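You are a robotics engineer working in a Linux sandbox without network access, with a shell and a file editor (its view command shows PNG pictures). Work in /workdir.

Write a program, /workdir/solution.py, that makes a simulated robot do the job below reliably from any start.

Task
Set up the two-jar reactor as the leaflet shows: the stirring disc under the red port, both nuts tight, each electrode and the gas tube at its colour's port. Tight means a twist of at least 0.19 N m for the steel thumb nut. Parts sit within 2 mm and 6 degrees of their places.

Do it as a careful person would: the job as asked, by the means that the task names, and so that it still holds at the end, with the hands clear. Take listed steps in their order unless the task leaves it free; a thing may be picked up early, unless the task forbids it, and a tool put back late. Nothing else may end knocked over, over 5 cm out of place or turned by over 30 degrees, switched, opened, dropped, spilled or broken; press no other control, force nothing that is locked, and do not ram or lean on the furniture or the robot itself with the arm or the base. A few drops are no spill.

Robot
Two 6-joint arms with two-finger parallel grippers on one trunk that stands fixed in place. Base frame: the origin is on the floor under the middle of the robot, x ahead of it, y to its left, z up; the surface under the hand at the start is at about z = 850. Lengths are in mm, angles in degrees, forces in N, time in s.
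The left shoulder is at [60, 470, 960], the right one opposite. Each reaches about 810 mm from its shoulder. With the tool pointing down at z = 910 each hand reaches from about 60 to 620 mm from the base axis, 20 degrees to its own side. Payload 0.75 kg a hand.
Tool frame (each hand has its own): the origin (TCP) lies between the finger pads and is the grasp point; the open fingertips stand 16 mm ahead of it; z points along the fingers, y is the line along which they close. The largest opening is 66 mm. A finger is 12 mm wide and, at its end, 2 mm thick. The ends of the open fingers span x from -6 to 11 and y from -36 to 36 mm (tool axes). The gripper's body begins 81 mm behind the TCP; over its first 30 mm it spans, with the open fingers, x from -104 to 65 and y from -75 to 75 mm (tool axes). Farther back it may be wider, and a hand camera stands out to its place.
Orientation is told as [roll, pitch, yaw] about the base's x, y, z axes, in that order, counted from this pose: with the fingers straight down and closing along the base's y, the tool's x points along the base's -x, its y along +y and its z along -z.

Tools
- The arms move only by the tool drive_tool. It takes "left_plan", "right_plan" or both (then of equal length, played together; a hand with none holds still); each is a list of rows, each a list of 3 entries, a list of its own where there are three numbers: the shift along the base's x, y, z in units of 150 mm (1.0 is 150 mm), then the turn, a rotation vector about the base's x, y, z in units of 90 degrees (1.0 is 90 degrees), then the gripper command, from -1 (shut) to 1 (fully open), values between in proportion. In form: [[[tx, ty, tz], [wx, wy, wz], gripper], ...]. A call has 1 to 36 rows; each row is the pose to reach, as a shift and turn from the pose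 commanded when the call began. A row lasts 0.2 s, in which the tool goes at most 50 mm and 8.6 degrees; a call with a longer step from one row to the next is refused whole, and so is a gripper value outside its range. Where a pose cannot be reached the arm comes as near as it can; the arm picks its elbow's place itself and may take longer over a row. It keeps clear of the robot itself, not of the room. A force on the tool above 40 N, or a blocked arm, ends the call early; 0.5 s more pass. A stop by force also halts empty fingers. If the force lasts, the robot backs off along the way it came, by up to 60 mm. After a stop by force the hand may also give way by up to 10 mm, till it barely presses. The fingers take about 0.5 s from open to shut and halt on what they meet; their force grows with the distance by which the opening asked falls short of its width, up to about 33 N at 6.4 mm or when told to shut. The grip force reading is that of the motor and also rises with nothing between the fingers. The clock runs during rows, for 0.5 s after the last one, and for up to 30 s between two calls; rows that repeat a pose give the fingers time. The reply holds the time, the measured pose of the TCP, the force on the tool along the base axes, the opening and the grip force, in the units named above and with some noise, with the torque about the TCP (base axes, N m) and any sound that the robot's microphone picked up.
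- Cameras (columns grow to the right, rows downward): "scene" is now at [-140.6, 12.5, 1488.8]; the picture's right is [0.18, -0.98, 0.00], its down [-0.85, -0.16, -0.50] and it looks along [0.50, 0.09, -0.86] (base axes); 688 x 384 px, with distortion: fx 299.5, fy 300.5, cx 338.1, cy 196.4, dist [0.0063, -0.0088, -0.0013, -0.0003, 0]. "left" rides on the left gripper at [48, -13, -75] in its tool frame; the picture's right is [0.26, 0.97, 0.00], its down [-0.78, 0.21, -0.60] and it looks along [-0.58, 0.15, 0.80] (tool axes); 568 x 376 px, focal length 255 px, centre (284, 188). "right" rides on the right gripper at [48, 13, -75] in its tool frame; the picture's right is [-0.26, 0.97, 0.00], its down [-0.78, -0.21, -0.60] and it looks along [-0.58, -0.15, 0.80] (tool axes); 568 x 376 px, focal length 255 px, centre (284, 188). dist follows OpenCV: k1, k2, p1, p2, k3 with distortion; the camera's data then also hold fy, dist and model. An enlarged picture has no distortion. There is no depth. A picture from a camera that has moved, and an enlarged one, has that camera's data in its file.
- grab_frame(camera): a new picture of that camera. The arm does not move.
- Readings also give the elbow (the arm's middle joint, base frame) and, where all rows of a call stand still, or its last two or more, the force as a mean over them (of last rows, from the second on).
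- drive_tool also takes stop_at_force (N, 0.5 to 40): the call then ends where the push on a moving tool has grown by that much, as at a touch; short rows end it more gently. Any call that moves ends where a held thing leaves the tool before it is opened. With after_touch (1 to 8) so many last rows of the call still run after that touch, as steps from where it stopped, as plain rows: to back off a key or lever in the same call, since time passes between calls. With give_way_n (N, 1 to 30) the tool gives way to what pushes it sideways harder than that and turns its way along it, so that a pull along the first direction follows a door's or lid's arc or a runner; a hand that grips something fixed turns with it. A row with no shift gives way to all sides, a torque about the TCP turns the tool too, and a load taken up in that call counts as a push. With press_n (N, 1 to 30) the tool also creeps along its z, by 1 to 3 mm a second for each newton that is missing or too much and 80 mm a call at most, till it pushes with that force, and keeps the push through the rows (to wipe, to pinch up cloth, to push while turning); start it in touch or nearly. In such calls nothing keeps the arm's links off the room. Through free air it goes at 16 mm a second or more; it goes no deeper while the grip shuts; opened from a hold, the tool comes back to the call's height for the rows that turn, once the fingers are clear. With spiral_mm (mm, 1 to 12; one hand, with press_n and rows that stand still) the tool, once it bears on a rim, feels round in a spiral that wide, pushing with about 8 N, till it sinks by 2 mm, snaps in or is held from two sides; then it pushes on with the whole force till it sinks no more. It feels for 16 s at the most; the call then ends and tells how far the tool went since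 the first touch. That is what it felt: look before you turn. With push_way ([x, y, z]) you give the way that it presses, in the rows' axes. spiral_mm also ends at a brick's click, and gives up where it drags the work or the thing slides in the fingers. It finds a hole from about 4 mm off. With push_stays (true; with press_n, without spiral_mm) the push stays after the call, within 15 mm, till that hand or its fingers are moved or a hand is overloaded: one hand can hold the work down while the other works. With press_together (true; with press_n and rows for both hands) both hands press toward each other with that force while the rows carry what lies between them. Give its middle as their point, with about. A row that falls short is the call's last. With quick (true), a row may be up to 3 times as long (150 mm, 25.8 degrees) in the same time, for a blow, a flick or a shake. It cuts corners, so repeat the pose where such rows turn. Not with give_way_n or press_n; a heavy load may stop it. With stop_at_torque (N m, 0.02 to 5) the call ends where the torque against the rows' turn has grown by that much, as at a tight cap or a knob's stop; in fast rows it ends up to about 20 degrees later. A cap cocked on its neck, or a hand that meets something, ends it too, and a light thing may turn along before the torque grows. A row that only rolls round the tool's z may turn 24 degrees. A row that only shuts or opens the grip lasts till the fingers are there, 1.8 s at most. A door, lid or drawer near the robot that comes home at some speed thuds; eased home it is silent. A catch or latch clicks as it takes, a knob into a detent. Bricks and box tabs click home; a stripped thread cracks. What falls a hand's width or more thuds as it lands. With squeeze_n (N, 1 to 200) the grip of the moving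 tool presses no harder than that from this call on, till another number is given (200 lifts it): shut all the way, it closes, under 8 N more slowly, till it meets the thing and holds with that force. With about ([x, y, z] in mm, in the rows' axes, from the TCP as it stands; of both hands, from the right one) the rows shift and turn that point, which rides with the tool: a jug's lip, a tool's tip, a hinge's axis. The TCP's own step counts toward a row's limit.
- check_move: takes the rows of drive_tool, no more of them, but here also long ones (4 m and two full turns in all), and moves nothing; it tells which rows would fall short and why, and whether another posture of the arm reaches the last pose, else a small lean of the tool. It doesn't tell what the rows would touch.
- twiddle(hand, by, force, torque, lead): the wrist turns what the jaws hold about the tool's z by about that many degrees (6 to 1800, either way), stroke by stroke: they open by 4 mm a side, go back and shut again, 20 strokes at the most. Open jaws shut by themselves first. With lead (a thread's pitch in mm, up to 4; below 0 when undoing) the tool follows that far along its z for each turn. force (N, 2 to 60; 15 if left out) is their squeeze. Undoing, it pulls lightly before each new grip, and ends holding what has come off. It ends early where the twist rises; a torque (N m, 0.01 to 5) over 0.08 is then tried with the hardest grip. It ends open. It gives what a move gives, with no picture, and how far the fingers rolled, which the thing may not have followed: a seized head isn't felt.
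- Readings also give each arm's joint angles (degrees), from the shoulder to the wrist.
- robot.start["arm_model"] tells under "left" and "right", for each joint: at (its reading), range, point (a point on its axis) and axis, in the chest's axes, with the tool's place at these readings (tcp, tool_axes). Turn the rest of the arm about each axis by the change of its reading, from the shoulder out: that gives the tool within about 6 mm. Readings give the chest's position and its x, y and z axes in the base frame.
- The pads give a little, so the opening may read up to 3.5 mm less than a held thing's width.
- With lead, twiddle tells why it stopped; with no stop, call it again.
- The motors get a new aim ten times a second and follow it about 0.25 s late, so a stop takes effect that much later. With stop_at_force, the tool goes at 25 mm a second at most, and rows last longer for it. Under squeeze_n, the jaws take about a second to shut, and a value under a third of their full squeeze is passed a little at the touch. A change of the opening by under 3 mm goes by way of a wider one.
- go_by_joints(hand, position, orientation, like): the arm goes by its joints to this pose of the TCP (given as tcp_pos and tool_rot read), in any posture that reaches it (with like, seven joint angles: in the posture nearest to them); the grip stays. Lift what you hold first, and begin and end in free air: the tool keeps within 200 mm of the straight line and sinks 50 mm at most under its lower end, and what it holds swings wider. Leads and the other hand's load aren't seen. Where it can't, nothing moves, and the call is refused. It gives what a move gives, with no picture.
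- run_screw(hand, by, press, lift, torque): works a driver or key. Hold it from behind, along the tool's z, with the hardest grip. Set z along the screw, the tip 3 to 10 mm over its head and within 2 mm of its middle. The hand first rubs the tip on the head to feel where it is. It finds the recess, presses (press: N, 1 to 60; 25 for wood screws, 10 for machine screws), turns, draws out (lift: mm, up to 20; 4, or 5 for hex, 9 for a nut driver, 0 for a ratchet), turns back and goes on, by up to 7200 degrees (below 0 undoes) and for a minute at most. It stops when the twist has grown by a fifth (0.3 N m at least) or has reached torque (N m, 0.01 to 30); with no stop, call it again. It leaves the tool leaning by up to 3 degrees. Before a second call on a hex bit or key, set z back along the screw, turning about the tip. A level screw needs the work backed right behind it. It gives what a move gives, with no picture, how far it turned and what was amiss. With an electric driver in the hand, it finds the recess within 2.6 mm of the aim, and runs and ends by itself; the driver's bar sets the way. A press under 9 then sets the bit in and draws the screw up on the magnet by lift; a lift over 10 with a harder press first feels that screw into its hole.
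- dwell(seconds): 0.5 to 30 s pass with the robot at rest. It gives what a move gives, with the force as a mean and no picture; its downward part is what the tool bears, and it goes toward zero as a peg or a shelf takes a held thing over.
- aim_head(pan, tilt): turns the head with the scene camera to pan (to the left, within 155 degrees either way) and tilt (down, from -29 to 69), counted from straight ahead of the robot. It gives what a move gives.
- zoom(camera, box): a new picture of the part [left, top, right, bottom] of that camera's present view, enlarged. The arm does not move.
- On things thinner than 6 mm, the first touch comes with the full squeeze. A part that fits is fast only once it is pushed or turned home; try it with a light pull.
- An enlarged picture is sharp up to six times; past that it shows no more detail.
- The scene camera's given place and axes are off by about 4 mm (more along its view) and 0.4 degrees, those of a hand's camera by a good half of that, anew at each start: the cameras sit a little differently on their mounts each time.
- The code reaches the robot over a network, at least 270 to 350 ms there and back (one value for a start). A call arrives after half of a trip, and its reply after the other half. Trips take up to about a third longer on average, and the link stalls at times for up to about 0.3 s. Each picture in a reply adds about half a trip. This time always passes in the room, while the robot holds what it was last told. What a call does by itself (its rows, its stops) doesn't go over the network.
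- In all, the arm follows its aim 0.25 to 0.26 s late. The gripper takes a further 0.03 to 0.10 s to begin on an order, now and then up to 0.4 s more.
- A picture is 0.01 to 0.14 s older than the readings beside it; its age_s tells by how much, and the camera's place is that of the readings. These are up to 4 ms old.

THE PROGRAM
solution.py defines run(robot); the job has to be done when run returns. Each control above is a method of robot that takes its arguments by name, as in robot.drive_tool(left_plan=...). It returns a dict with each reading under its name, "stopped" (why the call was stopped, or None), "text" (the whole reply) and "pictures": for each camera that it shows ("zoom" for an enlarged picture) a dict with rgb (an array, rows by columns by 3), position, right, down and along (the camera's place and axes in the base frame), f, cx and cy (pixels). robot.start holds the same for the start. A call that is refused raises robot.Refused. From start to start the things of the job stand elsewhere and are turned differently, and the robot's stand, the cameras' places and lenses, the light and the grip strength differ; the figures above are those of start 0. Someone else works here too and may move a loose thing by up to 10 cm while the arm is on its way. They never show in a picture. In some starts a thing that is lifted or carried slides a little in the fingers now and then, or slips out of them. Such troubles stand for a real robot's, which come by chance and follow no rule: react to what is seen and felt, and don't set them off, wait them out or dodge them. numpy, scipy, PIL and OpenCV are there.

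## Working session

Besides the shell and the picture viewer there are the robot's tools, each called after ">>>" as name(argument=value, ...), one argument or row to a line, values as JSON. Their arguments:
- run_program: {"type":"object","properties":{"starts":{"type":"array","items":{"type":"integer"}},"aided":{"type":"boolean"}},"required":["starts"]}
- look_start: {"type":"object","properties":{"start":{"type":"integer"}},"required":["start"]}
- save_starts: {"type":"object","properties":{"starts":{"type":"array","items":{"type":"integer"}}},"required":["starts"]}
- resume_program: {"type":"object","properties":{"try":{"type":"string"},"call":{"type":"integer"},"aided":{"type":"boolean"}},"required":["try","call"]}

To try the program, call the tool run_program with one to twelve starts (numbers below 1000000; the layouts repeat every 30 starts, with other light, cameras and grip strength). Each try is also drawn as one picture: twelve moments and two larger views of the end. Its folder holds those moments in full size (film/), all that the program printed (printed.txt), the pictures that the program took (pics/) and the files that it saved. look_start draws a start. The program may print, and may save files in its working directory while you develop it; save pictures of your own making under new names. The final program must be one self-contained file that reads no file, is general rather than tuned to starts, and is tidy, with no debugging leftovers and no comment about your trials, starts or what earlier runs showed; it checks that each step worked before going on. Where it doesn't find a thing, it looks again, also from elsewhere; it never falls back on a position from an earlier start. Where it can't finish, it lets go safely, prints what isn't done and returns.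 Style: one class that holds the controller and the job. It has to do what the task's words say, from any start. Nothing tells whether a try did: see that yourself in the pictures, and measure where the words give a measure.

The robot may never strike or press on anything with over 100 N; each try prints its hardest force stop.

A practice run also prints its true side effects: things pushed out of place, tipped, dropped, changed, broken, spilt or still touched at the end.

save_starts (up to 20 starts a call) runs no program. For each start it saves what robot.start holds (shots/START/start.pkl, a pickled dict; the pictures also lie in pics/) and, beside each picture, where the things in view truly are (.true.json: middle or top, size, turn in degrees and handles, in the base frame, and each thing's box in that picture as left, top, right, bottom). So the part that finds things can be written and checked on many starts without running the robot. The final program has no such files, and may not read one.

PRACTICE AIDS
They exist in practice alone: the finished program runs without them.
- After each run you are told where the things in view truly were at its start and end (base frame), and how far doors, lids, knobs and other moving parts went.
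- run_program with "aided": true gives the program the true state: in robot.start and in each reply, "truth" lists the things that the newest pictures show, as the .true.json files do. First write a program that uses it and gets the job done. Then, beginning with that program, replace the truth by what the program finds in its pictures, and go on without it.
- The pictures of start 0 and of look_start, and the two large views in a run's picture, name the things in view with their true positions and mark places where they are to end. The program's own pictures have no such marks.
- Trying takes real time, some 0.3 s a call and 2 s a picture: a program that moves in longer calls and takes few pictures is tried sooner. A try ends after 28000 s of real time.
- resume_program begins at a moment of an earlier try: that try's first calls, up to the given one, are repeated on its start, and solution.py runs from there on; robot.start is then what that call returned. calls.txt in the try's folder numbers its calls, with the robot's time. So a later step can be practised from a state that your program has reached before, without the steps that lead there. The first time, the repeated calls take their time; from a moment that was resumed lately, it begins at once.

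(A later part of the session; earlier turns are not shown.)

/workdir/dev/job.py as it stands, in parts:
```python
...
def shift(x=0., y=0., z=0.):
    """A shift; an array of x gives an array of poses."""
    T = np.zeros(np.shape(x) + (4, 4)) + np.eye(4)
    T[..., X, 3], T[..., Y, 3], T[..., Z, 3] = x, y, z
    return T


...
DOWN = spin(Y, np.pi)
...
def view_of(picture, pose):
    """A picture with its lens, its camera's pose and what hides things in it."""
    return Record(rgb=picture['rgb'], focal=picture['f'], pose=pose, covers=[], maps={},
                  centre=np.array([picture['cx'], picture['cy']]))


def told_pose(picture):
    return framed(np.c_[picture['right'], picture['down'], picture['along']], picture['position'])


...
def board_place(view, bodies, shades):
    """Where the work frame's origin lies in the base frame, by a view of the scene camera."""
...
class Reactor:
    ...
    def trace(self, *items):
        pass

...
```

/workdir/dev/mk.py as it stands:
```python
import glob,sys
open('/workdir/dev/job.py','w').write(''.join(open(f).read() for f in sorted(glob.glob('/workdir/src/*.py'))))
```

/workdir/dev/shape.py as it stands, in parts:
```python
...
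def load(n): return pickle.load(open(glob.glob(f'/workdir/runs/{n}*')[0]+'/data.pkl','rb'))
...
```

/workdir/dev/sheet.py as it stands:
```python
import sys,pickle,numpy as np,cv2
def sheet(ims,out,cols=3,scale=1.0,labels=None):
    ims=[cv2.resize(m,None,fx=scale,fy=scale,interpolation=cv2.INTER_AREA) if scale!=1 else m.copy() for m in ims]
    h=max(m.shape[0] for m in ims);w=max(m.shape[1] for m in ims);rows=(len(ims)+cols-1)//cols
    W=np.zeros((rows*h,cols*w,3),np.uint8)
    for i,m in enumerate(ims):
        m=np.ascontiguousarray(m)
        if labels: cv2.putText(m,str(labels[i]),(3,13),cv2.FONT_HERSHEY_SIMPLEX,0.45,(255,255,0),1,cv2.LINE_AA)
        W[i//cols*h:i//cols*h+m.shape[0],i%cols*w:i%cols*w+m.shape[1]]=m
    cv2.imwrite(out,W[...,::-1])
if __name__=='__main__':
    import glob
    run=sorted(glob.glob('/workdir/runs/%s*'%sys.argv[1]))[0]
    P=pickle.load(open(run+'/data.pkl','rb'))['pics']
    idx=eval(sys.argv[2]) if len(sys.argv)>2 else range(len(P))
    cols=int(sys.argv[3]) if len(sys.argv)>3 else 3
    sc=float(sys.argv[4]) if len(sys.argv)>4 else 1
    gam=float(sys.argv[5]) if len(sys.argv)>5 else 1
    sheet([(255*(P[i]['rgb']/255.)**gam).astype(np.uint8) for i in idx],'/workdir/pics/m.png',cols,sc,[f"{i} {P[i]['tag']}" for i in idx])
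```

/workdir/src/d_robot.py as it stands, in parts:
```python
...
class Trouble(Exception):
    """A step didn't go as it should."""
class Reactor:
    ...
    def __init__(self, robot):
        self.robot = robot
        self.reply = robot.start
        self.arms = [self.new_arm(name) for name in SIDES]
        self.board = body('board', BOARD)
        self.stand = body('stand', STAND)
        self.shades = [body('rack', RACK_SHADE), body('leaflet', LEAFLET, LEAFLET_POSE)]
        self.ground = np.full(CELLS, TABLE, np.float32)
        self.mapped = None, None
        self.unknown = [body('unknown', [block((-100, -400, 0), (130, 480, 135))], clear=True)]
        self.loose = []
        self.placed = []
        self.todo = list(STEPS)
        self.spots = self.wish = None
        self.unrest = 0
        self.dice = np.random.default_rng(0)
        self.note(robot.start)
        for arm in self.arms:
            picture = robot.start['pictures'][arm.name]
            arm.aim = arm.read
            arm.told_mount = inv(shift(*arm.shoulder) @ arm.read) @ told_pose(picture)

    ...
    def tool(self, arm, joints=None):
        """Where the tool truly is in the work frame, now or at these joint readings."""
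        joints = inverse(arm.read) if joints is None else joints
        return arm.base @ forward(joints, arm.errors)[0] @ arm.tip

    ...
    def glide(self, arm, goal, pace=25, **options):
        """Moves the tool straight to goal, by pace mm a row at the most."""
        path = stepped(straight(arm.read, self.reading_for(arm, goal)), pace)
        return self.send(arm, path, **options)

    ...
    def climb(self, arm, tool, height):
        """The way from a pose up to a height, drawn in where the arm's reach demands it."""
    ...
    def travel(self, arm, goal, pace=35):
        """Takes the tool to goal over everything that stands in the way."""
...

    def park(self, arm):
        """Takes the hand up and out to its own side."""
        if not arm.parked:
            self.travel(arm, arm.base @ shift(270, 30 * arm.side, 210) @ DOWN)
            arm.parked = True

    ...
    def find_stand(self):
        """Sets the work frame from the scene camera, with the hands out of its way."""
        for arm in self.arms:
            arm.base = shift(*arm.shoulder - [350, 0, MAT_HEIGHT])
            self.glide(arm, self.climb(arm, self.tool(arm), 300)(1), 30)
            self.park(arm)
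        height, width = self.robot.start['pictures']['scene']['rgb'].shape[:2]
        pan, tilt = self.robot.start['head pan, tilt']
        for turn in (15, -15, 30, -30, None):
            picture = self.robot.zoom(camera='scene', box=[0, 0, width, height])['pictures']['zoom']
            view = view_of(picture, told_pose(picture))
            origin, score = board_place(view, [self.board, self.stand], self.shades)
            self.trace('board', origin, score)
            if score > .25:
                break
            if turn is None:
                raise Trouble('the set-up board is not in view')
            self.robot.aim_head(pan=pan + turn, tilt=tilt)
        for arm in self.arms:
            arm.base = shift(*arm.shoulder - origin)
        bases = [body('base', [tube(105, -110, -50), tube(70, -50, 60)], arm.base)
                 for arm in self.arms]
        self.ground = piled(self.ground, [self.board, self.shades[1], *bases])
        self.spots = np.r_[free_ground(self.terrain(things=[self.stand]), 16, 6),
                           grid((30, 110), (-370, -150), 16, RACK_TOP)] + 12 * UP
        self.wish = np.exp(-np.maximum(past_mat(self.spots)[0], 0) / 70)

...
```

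>>> run_program(
  starts=[1,2,4,10,16,19],
  aided=true,
)

```text
start 1: the program crashed; ended at 11 s after 4 calls; force stops 0; side effects: none; picture: runs/021_start1/film.png
truly, at the start (base frame, mm): cell jar middle [378.0, 298.0, 891.0], turned -40.0 degrees; sealing collar middle [379.0, 439.0, 863.0], turned 55.0 degrees; cell jar middle [491.0, 229.0, 891.0], turned -28.0 degrees; sealing collar middle [524.0, 431.0, 863.0], turned 49.0 degrees; stirring disc middle [446.0, 349.0, 861.0], turned 126.0 degrees; cell lid middle [393.0, -205.0, 861.0], turned -90.0 degrees; bushing middle [378.0, 191.0, 865.0], turned 80.0 degrees; bushing middle [349.0, -6.0, 865.0], turned -178.0 degrees; working electrode middle [530.0, -295.0, 912.0], turned -90.0 degrees; reference electrode middle [530.0, -115.0, 912.0], turned -90.0 degrees; counter electrode middle [530.0, -175.0, 912.0], turned -90.0 degrees; gas tube middle [530.0, -235.0, 915.0], turned -90.0 degrees; salt bridge middle [472.0, -205.0, 930.0], turned -90.0 degrees; steel thumb nut middle [530.0, 165.0, 862.0], turned -90.0 degrees; steel thumb nut middle [525.0, -55.0, 862.0], turned -80.0 degrees; jar stand middle [435.0, 60.0, 913.0], turned -90.0 degrees
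truly, at the end (base frame, mm): cell jar middle [378.0, 298.0, 891.0], turned -40.0 degrees; sealing collar middle [379.0, 439.0, 863.0], turned 55.0 degrees; cell jar middle [491.0, 229.0, 891.0], turned -28.0 degrees; sealing collar middle [524.0, 431.0, 863.0], turned 49.0 degrees; stirring disc middle [446.0, 349.0, 861.0], turned 126.0 degrees; cell lid middle [393.0, -205.0, 861.0], turned -90.0 degrees; bushing middle [537.0, 60.0, 868.0], turned -70.0 degrees; bushing middle [378.0, 191.0, 865.0], turned 80.0 degrees; bushing middle [349.0, -6.0, 865.0], turned -178.0 degrees; working electrode middle [530.0, -295.0, 912.0], turned -90.0 degrees; reference electrode middle [530.0, -115.0, 912.0], turned -90.0 degrees; counter electrode middle [530.0, -175.0, 912.0], turned -90.0 degrees; gas tube middle [530.0, -235.0, 915.0], turned -90.0 degrees; salt bridge middle [472.0, -205.0, 930.0], turned -90.0 degrees; steel thumb nut middle [530.0, 165.0, 862.0], turned -90.0 degrees; steel thumb nut middle [525.0, -55.0, 862.0], turned -80.0 degrees
Traceback (most recent call last):
  File "solution.py", line 5, in run
    s=Dev(robot);s.survey()
                 ~~~~~~~~^^
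  File "/workdir/dev/wrap.py", line 60, in survey
    super().survey()
    ~~~~~~~~~~~~~~^^
  File "/workdir/dev/job.py", line 1830, in survey
    self.find_stand()
    ~~~~~~~~~~~~~~~^^
  File "/workdir/dev/job.py", line 1229, in find_stand
    pan, tilt = self.robot.start['head pan, tilt']
                ~~~~~~~~~~~~~~~~^^^^^^^^^^^^^^^^^^
KeyError: 'head pan, tilt'

start 2: the program crashed; ended at 11 s after 4 calls; force stops 0; side effects: none; picture: runs/021_start2/film.png
truly, at the start (base frame, mm): cell jar middle [357.0, 190.0, 891.0], turned -90.0 degrees; sealing collar middle [339.0, 317.0, 863.0], turned 94.0 degrees; cell jar middle [455.0, 190.0, 891.0], turned -90.0 degrees; sealing collar middle [431.0, 302.0, 863.0], turned -114.0 degrees; stirring disc middle [383.0, 408.0, 858.0], turned 29.0 degrees; cell lid middle [369.0, -293.0, 861.0], turned 91.0 degrees; bushing middle [454.0, -19.0, 864.0], turned -96.0 degrees; bushing middle [309.0, 107.0, 865.0], turned 59.0 degrees; working electrode middle [480.0, -345.0, 912.0], turned -90.0 degrees; reference electrode middle [480.0, -165.0, 912.0], turned -90.0 degrees; counter electrode middle [480.0, -225.0, 912.0], turned -90.0 degrees; gas tube middle [480.0, -285.0, 915.0], turned -90.0 degrees; salt bridge middle [422.0, -255.0, 930.0], turned -90.0 degrees; steel thumb nut middle [480.0, 115.0, 862.0], turned -90.0 degrees; jar stand middle [385.0, 10.0, 913.0], turned -90.0 degrees; set-up board middle [405.0, 10.0, 891.0], turned -90.0 degrees
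truly, at the end (base frame, mm): cell jar middle [357.0, 190.0, 891.0], turned -90.0 degrees; sealing collar middle [339.0, 317.0, 863.0], turned 94.0 degrees; cell jar middle [455.0, 190.0, 891.0], turned -90.0 degrees; sealing collar middle [431.0, 302.0, 863.0], turned -114.0 degrees; stirring disc middle [383.0, 408.0, 858.0], turned 29.0 degrees; cell lid middle [369.0, -293.0, 861.0], turned 91.0 degrees; bushing middle [454.0, -19.0, 864.0], turned -96.0 degrees; bushing middle [309.0, 107.0, 865.0], turned 59.0 degrees; working electrode middle [480.0, -345.0, 912.0], turned -90.0 degrees; reference electrode middle [480.0, -165.0, 912.0], turned -90.0 degrees; salt bridge middle [422.0, -255.0, 930.0], turned -90.0 degrees; steel thumb nut middle [480.0, 115.0, 862.0], turned -90.0 degrees; notebook middle [430.0, -695.0, 856.0], turned -94.0 degrees
Traceback (most recent call last):
  File "solution.py", line 5, in run
    s=Dev(robot);s.survey()
                 ~~~~~~~~^^
  File "/workdir/dev/wrap.py", line 60, in survey
    super().survey()
    ~~~~~~~~~~~~~~^^
  File "/workdir/dev/job.py", line 1830, in survey
    self.find_stand()
    ~~~~~~~~~~~~~~~^^
  File "/workdir/dev/job.py", line 1229, in find_stand
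    pan, tilt = self.robot.start['head pan, tilt']
                ~~~~~~~~~~~~~~~~^^^^^^^^^^^^^^^^^^
KeyError: 'head pan, tilt'

start 4: the program crashed; ended at 12 s after 4 calls; force stops 0; side effects: none; picture: runs/021_start4/film.png
truly, at the start (base frame, mm): cell jar middle [369.0, 182.0, 891.0], turned -70.0 degrees; sealing collar middle [334.0, 334.0, 863.0], turned 36.0 degrees; cell jar middle [474.0, 200.0, 891.0], turned -5.0 degrees; sealing collar middle [395.0, 482.0, 857.0], turned 54.0 degrees; cell lid middle [352.0, -318.0, 861.0], turned 98.0 degrees; bushing middle [396.0, -151.0, 865.0], turned -89.0 degrees; bushing middle [485.0, 288.0, 865.0], turned -88.0 degrees; working electrode middle [480.0, -345.0, 912.0], turned -90.0 degrees; reference electrode middle [480.0, -165.0, 912.0], turned -90.0 degrees; counter electrode middle [480.0, -225.0, 912.0], turned -90.0 degrees; gas tube middle [480.0, -285.0, 915.0], turned -90.0 degrees; salt bridge middle [422.0, -255.0, 930.0], turned -90.0 degrees; steel thumb nut middle [480.0, 115.0, 862.0], turned -90.0 degrees; steel thumb nut middle [480.0, -95.0, 862.0], turned -90.0 degrees; set-up board middle [405.0, 10.0, 891.0], turned -90.0 degrees; jar stand middle [385.0, 10.0, 913.0], turned -90.0 degrees
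truly, at the end (base frame, mm): cell jar middle [369.0, 182.0, 891.0], turned -70.0 degrees; sealing collar middle [334.0, 334.0, 863.0], turned 36.0 degrees; cell jar middle [474.0, 200.0, 891.0], turned -5.0 degrees; sealing collar middle [395.0, 482.0, 857.0], turned 54.0 degrees; cell lid middle [352.0, -318.0, 861.0], turned 98.0 degrees; bushing middle [396.0, -151.0, 865.0], turned -89.0 degrees; bushing middle [485.0, 288.0, 865.0], turned -88.0 degrees; reference electrode middle [480.0, -165.0, 912.0], turned -90.0 degrees; salt bridge middle [422.0, -255.0, 930.0], turned -90.0 degrees; steel thumb nut middle [480.0, 115.0, 862.0], turned -90.0 degrees; notebook middle [430.0, -695.0, 856.0], turned -94.0 degrees
Traceback (most recent call last):
  File "solution.py", line 5, in run
    s=Dev(robot);s.survey()
                 ~~~~~~~~^^
  File "/workdir/dev/wrap.py", line 60, in survey
    super().survey()
    ~~~~~~~~~~~~~~^^
  File "/workdir/dev/job.py", line 1830, in survey
    self.find_stand()
    ~~~~~~~~~~~~~~~^^
  File "/workdir/dev/job.py", line 1229, in find_stand
    pan, tilt = self.robot.start['head pan, tilt']
                ~~~~~~~~~~~~~~~~^^^^^^^^^^^^^^^^^^
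KeyError: 'head pan, tilt'

start 10: the program crashed; ended at 11 s after 4 calls; force stops 0; side effects: none; picture: runs/021_start10/film.png
truly, at the start (base frame, mm): cell jar middle [407.0, 240.0, 891.0], turned -90.0 degrees; sealing collar middle [391.0, 438.0, 863.0], turned -178.0 degrees; cell jar middle [505.0, 240.0, 891.0], turned -90.0 degrees; sealing collar middle [477.0, 460.0, 862.0], turned 5.0 degrees; stirring disc middle [446.0, 336.0, 861.0], turned 149.0 degrees; cell lid middle [401.0, -263.0, 861.0], turned 101.0 degrees; bushing middle [529.0, 348.0, 865.0], turned -33.0 degrees; working electrode middle [530.0, -295.0, 912.0], turned -90.0 degrees; reference electrode middle [530.0, -115.0, 912.0], turned -90.0 degrees; counter electrode middle [530.0, -175.0, 912.0], turned -90.0 degrees; gas tube middle [530.0, -235.0, 915.0], turned -90.0 degrees; salt bridge middle [472.0, -205.0, 930.0], turned -90.0 degrees; steel thumb nut middle [530.0, 165.0, 862.0], turned -90.0 degrees; steel thumb nut middle [530.0, -45.0, 862.0], turned -90.0 degrees; jar stand middle [435.0, 60.0, 913.0], turned -90.0 degrees; notebook middle [480.0, -645.0, 856.0], turned -94.0 degrees
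truly, at the end (base frame, mm): cell jar middle [407.0, 240.0, 891.0], turned -90.0 degrees; sealing collar middle [391.0, 438.0, 863.0], turned -178.0 degrees; cell jar middle [505.0, 240.0, 891.0], turned -90.0 degrees; sealing collar middle [477.0, 460.0, 862.0], turned 5.0 degrees; stirring disc middle [446.0, 336.0, 861.0], turned 149.0 degrees; cell lid middle [401.0, -263.0, 861.0], turned 101.0 degrees; bushing middle [529.0, 348.0, 865.0], turned -33.0 degrees; working electrode middle [530.0, -295.0, 912.0], turned -90.0 degrees; reference electrode middle [530.0, -115.0, 912.0], turned -90.0 degrees; counter electrode middle [530.0, -175.0, 912.0], turned -90.0 degrees; gas tube middle [530.0, -235.0, 915.0], turned -90.0 degrees; salt bridge middle [472.0, -205.0, 930.0], turned -90.0 degrees; steel thumb nut middle [530.0, 165.0, 862.0], turned -90.0 degrees; steel thumb nut middle [530.0, -45.0, 862.0], turned -90.0 degrees; notebook middle [480.0, -645.0, 856.0], turned -94.0 degrees
Traceback (most recent call last):
  File "solution.py", line 5, in run
    s=Dev(robot);s.survey()
                 ~~~~~~~~^^
  File "/workdir/dev/wrap.py", line 60, in survey
    super().survey()
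    ~~~~~~~~~~~~~~^^
  File "/workdir/dev/job.py", line 1830, in survey
    self.find_stand()
    ~~~~~~~~~~~~~~~^^
  File "/workdir/dev/job.py", line 1229, in find_stand
    pan, tilt = self.robot.start['head pan, tilt']
                ~~~~~~~~~~~~~~~~^^^^^^^^^^^^^^^^^^
KeyError: 'head pan, tilt'

start 16: the program crashed; ended at 10 s after 4 calls; force stops 0; side effects: none; picture: runs/021_start16/film.png
truly, at the start (base frame, mm): cell jar middle [357.0, 290.0, 891.0], turned -90.0 degrees; sealing collar middle [468.0, 561.0, 857.0], turned -157.0 degrees; cell jar middle [455.0, 290.0, 891.0], turned -90.0 degrees; sealing collar middle [473.0, 441.0, 863.0], turned -5.0 degrees; stirring disc middle [399.0, 499.0, 861.0], turned -14.0 degrees; cell lid middle [350.0, -229.0, 861.0], turned -90.0 degrees; bushing middle [487.0, 110.0, 868.0], turned -90.0 degrees; bushing middle [302.0, 247.0, 865.0], turned 129.0 degrees; working electrode middle [480.0, -245.0, 912.0], turned -90.0 degrees; reference electrode middle [480.0, -65.0, 912.0], turned -90.0 degrees; counter electrode middle [480.0, -125.0, 912.0], turned -90.0 degrees; gas tube middle [480.0, -185.0, 915.0], turned -90.0 degrees; salt bridge middle [422.0, -155.0, 930.0], turned -90.0 degrees; steel thumb nut middle [480.0, 215.0, 862.0], turned -90.0 degrees; steel thumb nut middle [451.0, 1.0, 862.0], turned -8.0 degrees; notebook middle [430.0, -595.0, 856.0], turned -94.0 degrees
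truly, at the end (base frame, mm): cell jar middle [357.0, 290.0, 891.0], turned -90.0 degrees; sealing collar middle [468.0, 561.0, 857.0], turned -157.0 degrees; cell jar middle [455.0, 290.0, 891.0], turned -90.0 degrees; sealing collar middle [473.0, 441.0, 863.0], turned -5.0 degrees; stirring disc middle [399.0, 499.0, 861.0], turned -14.0 degrees; cell lid middle [350.0, -229.0, 861.0], turned -90.0 degrees; bushing middle [487.0, 110.0, 868.0], turned -90.0 degrees; bushing middle [302.0, 247.0, 865.0], turned 129.0 degrees; working electrode middle [480.0, -245.0, 912.0], turned -90.0 degrees; reference electrode middle [480.0, -65.0, 912.0], turned -90.0 degrees; counter electrode middle [480.0, -125.0, 912.0], turned -90.0 degrees; gas tube middle [480.0, -185.0, 915.0], turned -90.0 degrees; salt bridge middle [422.0, -155.0, 930.0], turned -90.0 degrees; steel thumb nut middle [480.0, 215.0, 862.0], turned -90.0 degrees; steel thumb nut middle [451.0, 1.0, 862.0], turned -8.0 degrees; notebook middle [430.0, -595.0, 856.0], turned -94.0 degrees
Traceback (most recent call last):
  File "solution.py", line 5, in run
    s=Dev(robot);s.survey()
                 ~~~~~~~~^^
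  File "/workdir/dev/wrap.py", line 60, in survey
    super().survey()
    ~~~~~~~~~~~~~~^^
  File "/workdir/dev/job.py", line 1830, in survey
    self.find_stand()
    ~~~~~~~~~~~~~~~^^
  File "/workdir/dev/job.py", line 1229, in find_stand
    pan, tilt = self.robot.start['head pan, tilt']
                ~~~~~~~~~~~~~~~~^^^^^^^^^^^^^^^^^^
KeyError: 'head pan, tilt'

start 19: the program crashed; ended at 12 s after 4 calls; force stops 0; side effects: none; picture: runs/021_start19/film.png
truly, at the start (base frame, mm): cell jar middle [257.0, 240.0, 891.0], turned -90.0 degrees; sealing collar middle [257.0, 335.0, 863.0], turned -90.0 degrees; cell jar middle [369.0, 277.0, 891.0], turned -160.0 degrees; sealing collar middle [381.0, 439.0, 863.0], turned 15.0 degrees; stirring disc middle [282.0, 457.0, 858.0], turned -171.0 degrees; cell lid middle [243.0, -205.0, 861.0], turned -90.0 degrees; bushing middle [387.0, 110.0, 868.0], turned -90.0 degrees; bushing middle [203.0, 311.0, 865.0], turned -36.0 degrees; bushing middle [205.0, 113.0, 865.0], turned -40.0 degrees; working electrode middle [380.0, -295.0, 912.0], turned -90.0 degrees; reference electrode middle [380.0, -115.0, 912.0], turned -90.0 degrees; counter electrode middle [380.0, -175.0, 912.0], turned -90.0 degrees; gas tube middle [380.0, -235.0, 915.0], turned -90.0 degrees; salt bridge middle [322.0, -205.0, 930.0], turned -90.0 degrees; steel thumb nut middle [370.0, 206.0, 862.0], turned 12.0 degrees; steel thumb nut middle [458.0, -103.0, 856.0], turned 169.0 degrees
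truly, at the end (base frame, mm): cell jar middle [257.0, 240.0, 891.0], turned -90.0 degrees; sealing collar middle [257.0, 335.0, 863.0], turned -90.0 degrees; cell jar middle [369.0, 277.0, 891.0], turned -160.0 degrees; sealing collar middle [381.0, 439.0, 863.0], turned 15.0 degrees; stirring disc middle [282.0, 457.0, 858.0], turned -171.0 degrees; cell lid middle [243.0, -205.0, 861.0], turned -90.0 degrees; bushing middle [387.0, 110.0, 868.0], turned -90.0 degrees; bushing middle [203.0, 311.0, 865.0], turned -36.0 degrees; bushing middle [205.0, 113.0, 865.0], turned -40.0 degrees; working electrode middle [380.0, -295.0, 912.0], turned -90.0 degrees; reference electrode middle [380.0, -115.0, 912.0], turned -90.0 degrees; counter electrode middle [380.0, -175.0, 912.0], turned -90.0 degrees; gas tube middle [380.0, -235.0, 915.0], turned -90.0 degrees; salt bridge middle [322.0, -205.0, 930.0], turned -90.0 degrees; steel thumb nut middle [370.0, 206.0, 862.0], turned 12.0 degrees; steel thumb nut middle [458.0, -103.0, 856.0], turned 169.0 degrees
Traceback (most recent call last):
  File "solution.py", line 5, in run
    s=Dev(robot);s.survey()
                 ~~~~~~~~^^
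  File "/workdir/dev/wrap.py", line 60, in survey
    super().survey()
    ~~~~~~~~~~~~~~^^
  File "/workdir/dev/job.py", line 1830, in survey
    self.find_stand()
    ~~~~~~~~~~~~~~~^^
  File "/workdir/dev/job.py", line 1229, in find_stand
    pan, tilt = self.robot.start['head pan, tilt']
                ~~~~~~~~~~~~~~~~^^^^^^^^^^^^^^^^^^
KeyError: 'head pan, tilt'
```

```bash
cd /workdir; python3 -c "
import pickle; s=pickle.load(open('shots/0/start.pkl','rb')); print(list(s.keys())); print([ (k,s[k]) for k in s if 'head' in k]); print(s['pictures']['scene'].keys())"; grep -n "head" <<< "$(python3 -c "
import pickle; s=pickle.load(open('shots/0/start.pkl','rb')); print(s['text'])")"
```

```text
['stopped', 'text', 'time_s', 'left_tcp_pos', 'left_tool_rot', 'left_wrist_force', 'left_wrist_torque', 'left_grip_width', 'left_gripper_force', 'left_joint angles', 'left_elbow', 'right_tcp_pos', 'right_tool_rot', 'right_wrist_force', 'right_wrist_torque', 'right_grip_width', 'right_gripper_force', 'right_joint angles', 'right_elbow', 'chest position', 'chest axes', 'head pan, tilt', 'pictures', 'arm_model']
[('head pan, tilt', [10.6, 59.8])]
dict_keys(['position', 'right', 'down', 'along', 'f', 'cx', 'cy', 'fy', 'dist', 'model', 'age_s', 'rgb'])
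20:head pan, tilt: [10.6, 59.8]
```

```bash
cd /workdir; python3 -c "
import pickle
for k in range(20):
    s=pickle.load(open('shots/%d/start.pkl'%k,'rb')); print(k,[ (k,s[k]) for k in s if 'head' in k], s['pictures']['scene']['position'], s['pictures']['scene']['along'])"
```

```text
0 [('head pan, tilt', [10.6, 59.8])] [-140.6   12.5 1488.8] [ 0.4951  0.0929 -0.8638]
1 [] [ -28.9 -535.5 2058.4] [ 0.3458  0.4669 -0.8139]
2 [] [ -47.  -807.1 1790.1] [ 0.3615  0.5448 -0.7567]
3 [] [  61.5  478.6 1786.3] [ 0.3167 -0.4831 -0.8163]
4 [] [ -240.5 -1153.7  2124.4] [ 0.3358  0.6716 -0.6604]
5 [] [ -164.  -1131.5  1918.2] [ 0.3485  0.6751 -0.6502]
6 [] [-385.1 -577.7 1307. ] [ 0.7113  0.6157 -0.339 ]
7 [] [-162.3 -501.9 1796.2] [ 0.3745  0.5437 -0.7511]
8 [('head pan, tilt', [-1.3, 54.6])] [-133.8   -1.6 1495.2] [ 0.5793 -0.0128 -0.815 ]
9 [] [-123.2  -47.3 2209.3] [ 0.3466  0.1083 -0.9318]
10 [] [ -49.6  351.7 1915.6] [ 0.4473 -0.2534 -0.8577]
11 [('head pan, tilt', [13.5, 63.7])] [-146.    14.7 1484.3] [ 0.4303  0.1031 -0.8968]
12 [] [-173.8 -413.4 2068.5] [ 0.3788  0.3983 -0.8354]
13 [] [-232.2 -737.1 1680.7] [ 0.5631  0.5154 -0.646 ]
14 [('head pan, tilt', [12.5, 60.8])] [-142.3   14.4 1487.6] [ 0.4765  0.1058 -0.8728]
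15 [] [ -138.7 -1000.1  2062.7] [ 0.3345  0.5565 -0.7605]
16 [] [-302.5 -666.8 1727. ] [ 0.623   0.4544 -0.6367]
17 [] [-256.  -351.9 1603.9] [ 0.5712  0.4963 -0.6537]
18 [] [-177.2  372.5 1888.4] [ 0.5053 -0.2908 -0.8125]
19 [] [-330.3 -563.2 1269.3] [ 0.6778  0.663  -0.3178]
```

```bash
cd /workdir; python3 - <<'E'
import re
p='src/d_robot.py'; s=open(p).read()
a=s.index("            self.glide(arm, self.climb(arm, self.tool(arm), 300)(1), 30)")
b=s.index("        for arm in self.arms:\n            arm.base = shift(*arm.shoulder - origin)")
s=s[:a]+'''            self.glide(arm, self.climb(arm, self.tool(arm), 300)(1), 30)
        height, width = self.robot.start['pictures']['scene']['rgb'].shape[:2]
        for ahead, out in ((270, 30), (200, 200), (300, -120)):
            for arm in self.arms:
                arm.parked = False
                self.park(arm, ahead, out)
            picture = self.robot.zoom(camera='scene', box=[0, 0, width, height])['pictures']['zoom']
            view = view_of(picture, told_pose(picture))
            origin, score = board_place(view, [self.board, self.stand], self.shades)
            self.trace('board', origin, score)
            if score > .25:
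                break
        else:
            raise Trouble('the set-up board is not in view')
'''+s[b:]
s=s.replace('''    def park(self, arm):
        """Takes the hand up and out to its own side."""
        if not arm.parked:
            self.travel(arm, arm.base @ shift(270, 30 * arm.side, 210) @ DOWN)''','''    def park(self, arm, ahead=270, out=30):
        """Takes the hand up and out to its own side."""
        if not arm.parked:
            self.travel(arm, arm.base @ shift(ahead, out * arm.side, 210) @ DOWN)''')
open(p,'w').write(s)
E
python3 dev/mk.py
```

```text
(no output)
```

>>> run_program(
  starts=[2],
  aided=true,
)

```text
start 2: the program ran to its end; ended at 102 s after 50 calls; force stops 0; side effects: none; picture: runs/022_start2/film.png
truly, at the start (base frame, mm): cell jar middle [357.0, 190.0, 891.0], turned -90.0 degrees; sealing collar middle [339.0, 317.0, 863.0], turned 94.0 degrees; cell jar middle [455.0, 190.0, 891.0], turned -90.0 degrees; sealing collar middle [431.0, 302.0, 863.0], turned -114.0 degrees; stirring disc middle [383.0, 408.0, 858.0], turned 29.0 degrees; cell lid middle [369.0, -293.0, 861.0], turned 91.0 degrees; bushing middle [454.0, -19.0, 864.0], turned -96.0 degrees; bushing middle [309.0, 107.0, 865.0], turned 59.0 degrees; working electrode middle [480.0, -345.0, 912.0], turned -90.0 degrees; reference electrode middle [480.0, -165.0, 912.0], turned -90.0 degrees; counter electrode middle [480.0, -225.0, 912.0], turned -90.0 degrees; gas tube middle [480.0, -285.0, 915.0], turned -90.0 degrees; salt bridge middle [422.0, -255.0, 930.0], turned -90.0 degrees; steel thumb nut middle [480.0, 115.0, 862.0], turned -90.0 degrees; jar stand middle [385.0, 10.0, 913.0], turned -90.0 degrees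; set-up board middle [405.0, 10.0, 891.0], turned -90.0 degrees
truly, at the end (base frame, mm): cell jar middle [357.0, 190.0, 891.0], turned -90.0 degrees; sealing collar middle [339.0, 317.0, 863.0], turned 94.0 degrees; cell jar middle [455.0, 190.0, 891.0], turned -90.0 degrees; sealing collar middle [431.0, 302.0, 863.0], turned -114.0 degrees; stirring disc middle [383.0, 408.0, 858.0], turned 29.0 degrees; cell lid middle [369.0, -293.0, 861.0], turned 91.0 degrees; bushing middle [454.0, -19.0, 864.0], turned -96.0 degrees; bushing middle [309.0, 107.0, 865.0], turned 59.0 degrees; bushing middle [522.0, -225.0, 859.0], turned 169.0 degrees; working electrode middle [480.0, -345.0, 912.0], turned -90.0 degrees; reference electrode middle [480.0, -165.0, 912.0], turned -90.0 degrees; counter electrode middle [480.0, -225.0, 912.0], turned -90.0 degrees; gas tube middle [480.0, -285.0, 915.0], turned -90.0 degrees; salt bridge middle [422.0, -255.0, 930.0], turned -90.0 degrees; steel thumb nut middle [480.0, 115.0, 862.0], turned -90.0 degrees; red lead middle [645.0, -412.0, 852.0]
survey 99s 38 pics cpu 49 missing [] disc(0,398):2mm,16deg
```

```bash
cd /workdir; cat runs/022_start2/log.txt | cut -c1-220
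```

```text
5 11s board [379.8 11.4 856.1] 0.64
7 18s look l sc 0.74 n 1097 [5.7 -2.0 -0.0 -0.4 -0.2 0.5]
8 18s see_collar sc 0.87 n 166 [0.5 0.4 0.0 -0.2 0.2 -0.0] True [46.4 293.4 0.0 -0.2 0.2 -0.0] 0.81
9 18s see_collar sc 0.83 n 144 [-1.8 0.9 0.0 -0.2 0.2 -0.0] True [-45.8 308.8 0.0 -0.2 0.2 -0.0] 0.62
10 18s see_jar sc 0.19 n 245 [2.0 -1.0 0.0 -0.0 -0.0 -0.0] False [9.0 229.0 0.0 -0.0 -0.0 -0.0] 0.33
11 18s see_jar sc 0.33 n 274 [1.3 2.3 -0.0 -0.1 0.2 -0.5] True [-27.8 181.2 -0.0 -0.1 0.2 -0.5] 0.31
12 18s see_jar sc 0.29 n 231 [-0.9 0.9 -0.0 0.0 -0.0 -0.0] False [-62.9 243.0 -0.0 0.0 -0.0 -0.0] 0.30
13 18s see_nut sc 0.91 n 94 [0.2 2.4 0.1 -0.0 0.0 0.0] True [94.2 106.4 0.1 -0.0 0.0 0.0] 0.72
15 29s look l sc 0.79 n 903 [0.1 -0.4 -0.0 0.1 0.0 -0.0]
16 29s see_jar sc 0.41 n 274 [0.7 0.9 -0.0 -0.0 0.2 0.9] True [70.6 179.8 -0.0 -0.0 0.2 0.9] 0.37
17 29s see_nut sc 0.38 n 90 [-2.9 -3.1 -0.0 0.0 -0.0 0.0] False [-74.9 96.9 -0.0 0.0 -0.0 0.0] 0.45
18 29s see_disc sc 0.58 n 63 [-0.6 -4.0 -0.4 1.0 0.3 -0.0] True [-0.6 398.1 -3.4 -16.1 0.3 -0.0] 0.71
19 29s see_bushing sc 0.90 n 80 [0.6 -0.8 -0.0 0.0 -0.2 -0.0] True [-75.4 97.2 -0.0 0.0 -0.2 -0.0] 0.65
20 29s see_bushing sc 0.35 n 95 [-2.1 -1.1 -0.0 -0.0 -0.1 -0.0] False [-104.1 268.9 -6.0 -0.0 -0.1 -0.0] 0.31
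21 29s see_bushing sc 0.92 n 82 [-5.4 -10.8 0.0 0.1 -0.1 -0.0] True [-75.4 97.2 0.0 0.1 -0.1 -0.0] 0.30
22 29s see_bushing sc 0.06 n 61 [-1.4 -2.3 -0.0 0.0 -0.0 -0.0] False [100.6 47.7 3.0 0.0 -0.0 -0.0] 0.26
24 39s look l sc 0.89 n 249 [0.5 -0.9 0.1 -0.0 0.0 -0.0]
25 39s see_bushing sc 0.12 n 74 [-3.2 0.7 -0.1 -0.0 -0.0 -0.0] False [156.8 300.7 -6.1 -0.0 -0.0 -0.0] 0.29
26 39s see_bushing sc 0.34 n 66 [-0.0 -7.5 0.1 0.1 -0.0 -0.0] False [32.0 110.5 0.1 0.1 -0.0 -0.0] 0.28
26 39s fingers sc 0.89 n 270 [-2.0 -0.0 -0.5 0.0 -0.0 0.0]
29 51s look r sc 0.73 n 1144 [9.4 -5.2 1.9 -1.5 -0.3 -3.6]
30 51s see_nut sc 0.95 n 94 [-1.0 -0.3 -0.0 -0.0 0.0 -0.0] True [73.0 -98.3 -0.0 -0.0 0.0 -0.0] 0.76
31 51s see_bushing sc 0.25 n 102 [3.8 0.4 0.0 -0.0 0.0 0.0] False [-30.2 -239.6 0.0 -0.0 0.0 0.0] 0.42
32 51s see_bushing sc 0.23 n 104 [-2.1 -0.8 -0.0 -0.0 -0.0 0.0] False [-8.1 -240.8 -0.0 -0.0 -0.0 0.0] 0.42
33 51s see_bushing sc 0.38 n 99 [0.9 0.4 0.0 -0.0 -0.0 0.0] False [64.9 -29.6 0.0 -0.0 -0.0 0.0] 0.38
35 60s look r sc 0.71 n 1000 [1.6 -0.1 -0.5 -0.3 -0.0 0.1]
36 60s see_lid sc 1.00 n 525 [0.5 0.3 0.2 -0.2 -0.1 0.4] True [-15.5 -302.7 0.2 0.2 0.1 -179.5] 0.92
37 60s see_green sc 0.74 n 105 [1.1 0.7 -0.0 0.0 -0.0 0.0] True [96.1 -174.3 5.0 0.0 -0.0 0.0] 0.34
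38 60s see_yellow sc 0.79 n 103 [1.1 0.7 0.0 0.1 -0.0 0.0] True [96.2 -234.2 5.0 0.1 -0.0 0.0] 0.28
39 60s see_bushing sc 0.36 n 94 [-0.8 1.6 -0.0 -0.0 -0.0 -0.0] False [137.2 -138.4 -6.0 -0.0 -0.0 -0.0] 0.34
40 60s see_bushing sc 0.24 n 87 [1.7 -3.2 0.1 0.0 0.0 0.0] False [159.7 -143.2 -5.9 0.0 0.0 0.0] 0.29
41 60s see_bushing sc 0.13 n 91 [-1.1 -1.6 -0.0 -0.0 -0.0 0.0] False [168.9 -143.6 -6.0 -0.0 -0.0 0.0] 0.28
43 71s look r sc 0.80 n 353 [1.3 1.7 -0.1 0.1 0.1 0.0]
44 71s see_blue sc 0.85 n 116 [0.6 0.3 -0.1 -0.1 -0.1 -0.0] True [95.6 -294.9 6.9 -0.1 -0.1 -0.0] 0.43
45 71s see_bridge sc 0.80 n 180 [0.1 0.6 -0.3 -0.0 -0.2 0.1] True [37.3 -264.4 14.7 -0.0 -0.2 0.1] 0.47
46 71s see_bushing sc 0.28 n 100 [0.6 1.8 0.1 0.0 -0.0 -0.0] False [66.6 -30.2 0.1 0.0 -0.0 -0.0] 0.31
46 71s fingers sc 0.91 n 270 [-1.5 1.6 -2.1 0.1 -0.0 -0.1]
48 99s look r sc 0.72 n 504 [-2.3 0.4 -0.2 0.3 -0.0 -0.0]
49 99s see_red sc 0.73 n 105 [-0.6 1.1 0.0 -0.0 -0.2 -0.0] True [94.5 -353.9 5.0 -0.0 -0.2 -0.0] 0.27
50 99s see_bushing sc 0.81 n 101 [0.3 0.3 -0.0 0.1 0.0 0.0] True [136.3 -233.7 -6.0 0.1 0.0 0.0] 0.44
50 99s checkpoint
```

```bash
cd /workdir; cat dev/ov.py; ls runs/022_start2/pics | head -50; rm -f pics/m.png; python3 dev/ov.py 022_start2 see_jar 2 1.0
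```

```text
import sys,glob,os,cv2
from sheet import sheet
run=sorted(glob.glob('/workdir/runs/%s*'%sys.argv[1]))[0];fs=[]
if os.path.exists('/workdir/pics/m.png'): os.remove('/workdir/pics/m.png')
for a in sys.argv[2].split(','): fs+=sorted(glob.glob(run+'/'+a[1:]+'*.png' if a[0]=='/' else run+'/ov/*'+a+'*'))
sheet([cv2.imread(f)[...,::-1] for f in fs],'/workdir/pics/m.png',int(sys.argv[3]) if len(sys.argv)>3 else 3,float(sys.argv[4]) if len(sys.argv)>4 else 1,[os.path.basename(f)[:-4] for f in fs])
000_left.json
000_left.png
000_right.json
000_right.png
000_scene.json
000_scene.png
006_zoom.json
006_zoom.png
009_left.json
009_left.png
010_zoom.json
010_zoom.png
011_zoom.json
011_zoom.png
012_zoom.json
012_zoom.png
013_zoom.json
013_zoom.png
015_zoom.json
015_zoom.png
016_zoom.json
016_zoom.png
018_left.json
018_left.png
019_zoom.json
019_zoom.png
021_zoom.json
021_zoom.png
022_zoom.json
022_zoom.png
023_zoom.json
023_zoom.png
024_zoom.json
024_zoom.png
025_zoom.json
025_zoom.png
026_zoom.json
026_zoom.png
029_left.json
029_left.png
030_zoom.json
030_zoom.png
031_zoom.json
031_zoom.png
036_right.json
036_right.png
037_zoom.json
037_zoom.png
038_zoom.json
038_zoom.png
```

View /workdir/pics/m.png

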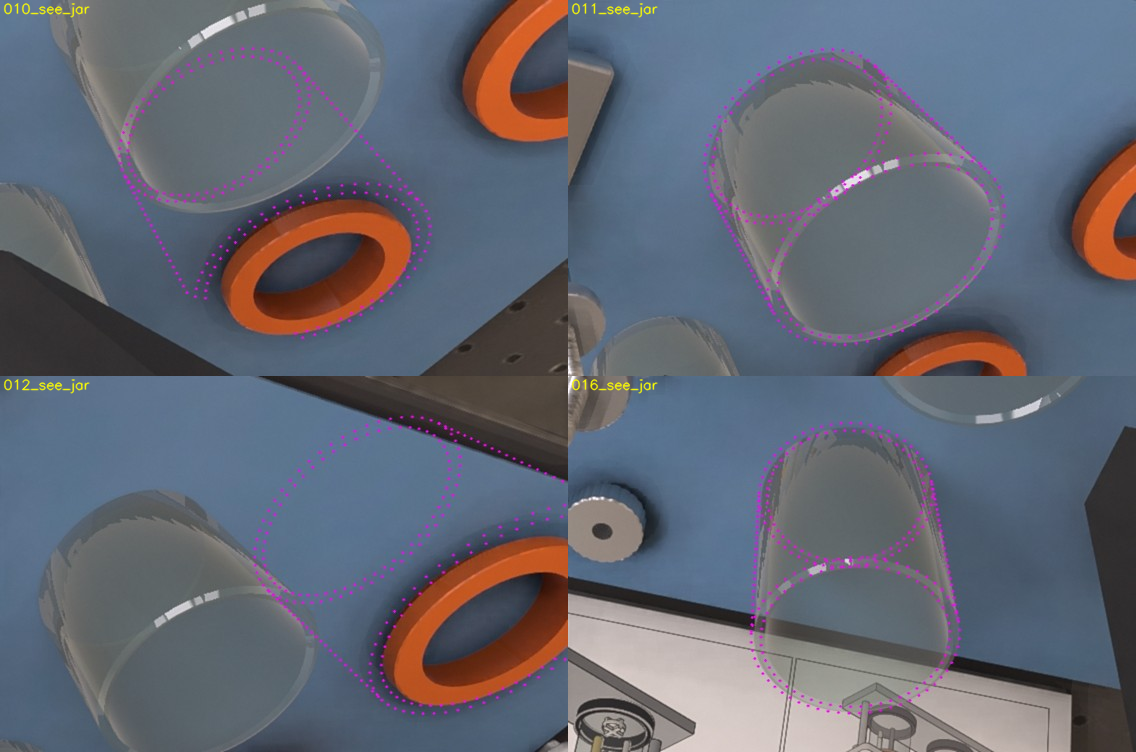

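```bash
cd /workdir; cat dev/dims.py dev/rv.py; python3 -c "
import json
d=json.load(open('shots/2/pics/000_scene.true.json'))
d=d['things'] if isinstance(d,dict) else d
for t in d:
    if 'jar' in t['name']: print(t)"
```

```text
from rv import *
def dims(items,build,par,free=None,reaches=(5,4,3,2,1.5,1.5),prior=1.):
    """items: [view, pose, cov, others]; build(par)->solids; every item's pose is refitted"""
    free=free or list(par);nf=len(free)
    for it in items: it.append(np.zeros(6))
    for reach in reaches:
        H=np.eye(nf)/prior**2;b=np.zeros(nf);S=build(Record(**par));sc=[]
        for it in items:
            v,T0,cov,oth,step=it;piv=point(T0,z=skin(S,8)[:,2].max()/2);cl=getattr(build,'clear',False)
            f=fit([v],[body('b',S,T0,cl)],piv,cov,oth,step,((reach,1.),));it[4]=step=f.step;T=motion(step,piv)@T0;sc.append(f.score)
            eye=point(inv(T),*v.pose[:3,3]);P,Tg=outline(S,eye);Pw=carry(T,P);k=in_frame(v,project(v,Pw))&~hidden([body('b',S,T,cl),*oth,*v.covers],v.pose[:3,3],Pw)
            if k.sum()<5: continue
            uv,n=pixel_normals(v,Pw[k],Tg[k]@T[:3,:3].T);rr=reach*max(1,v.focal/600);off,w=edge_peaks(v,uv,n,np.ceil(rr+1),1.);s=w/(1+(off/rr*2)**2)**2;j=np.arange(len(s)),s.argmax(1);s=s[j]/(2*rr)**2;r=off[j];Jm=[]
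            for name in free:
                for e in(1e-4,-1e-4):
                    P2=outline(build(Record(**{**par,name:par[name]+e})),eye)[0]
                    if len(P2)==len(P): break
                Jm.append(((project(v,carry(T,P2[k]))-uv)*n).sum(1)/e if len(P2)==len(P) else 0*r)
            Jm=np.c_[np.array(Jm).T,pixel_slopes(v,Pw[k],n,piv)];h=Jm.T@(Jm*s[:,None]);g=Jm.T@(s*r)
            K=h[:nf,nf:]@inv(h[nf:,nf:]+inv(cov));H+=h[:nf,:nf]-K@h[nf:,:nf];b+=g[:nf]-K@(g[nf:]-inv(cov)@step)
        for name,d in zip(free,np.linalg.solve(H,b)): par[name]+=d
    print({k:'%.2f~%.2f'%(par[k],e) for k,e in zip(free,np.diag(inv(H))**.5)},'score %.2f'%np.mean(sc))
    S=build(Record(**par));return [overlay(it[0],[body('b',S,motion(it[4],point(it[1],z=skin(S,8)[:,2].max()/2))@it[1],getattr(build,'clear',False))],it[3]) for it in items]
from wrap import *
import glob
def views(run):
    d=sorted(glob.glob('/workdir/runs/%s*'%run))[0];out={};files=sorted(f for f in glob.glob(d+'/pics/*.png') if '/000_' not in f);ns=[int(l.split()[0]) for l in open(d+'/calls.log') if l.split()[2] in('zoom','grab_frame')]
    for v in pickle.load(open(d+'/views.pkl','rb')):
        f=[b for a,b in zip(ns,files) if a==v['n']]
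        if f: out[v['n'] if v['n'] not in out else (v['n'],v['tag'])]=Record(rgb=cv2.imread(f[0])[...,::-1].copy(),maps={},**v)
    return out
def tri(obs):
    A=np.zeros((3,3));b=np.zeros(3)
    for v,uv in obs:
        d=unit(v.pose[:3,:3]@np.r_[(np.array(uv)-v.centre)/v.focal,1]);M=np.eye(3)-np.outer(d,d);A+=M;b+=M@v.pose[:3,3]
    return np.linalg.solve(A,b)
{'name': 'cell jar', 'centre': [357.0, 190.0, 891.0], 'size': [57.0, 57.0, 70.0], 'yaw': -90.0, 'tilt': 0, 'foot_top_z': [856.0, 926.0], 'box': [266, 122, 284, 149]}
{'name': 'cell jar', 'centre': [455.0, 190.0, 891.0], 'size': [57.0, 57.0, 70.0], 'yaw': -90.0, 'tilt': 0, 'foot_top_z': [856.0, 926.0], 'box': [290, 113, 308, 138]}
{'name': 'jar stand', 'centre': [385.0, 10.0, 913.0], 'size': [220.0, 75.0, 113.0], 'yaw': -90.0, 'tilt': 0, 'foot_top_z': [856.0, 969.0], 'box': [283, 127, 336, 196]}
```

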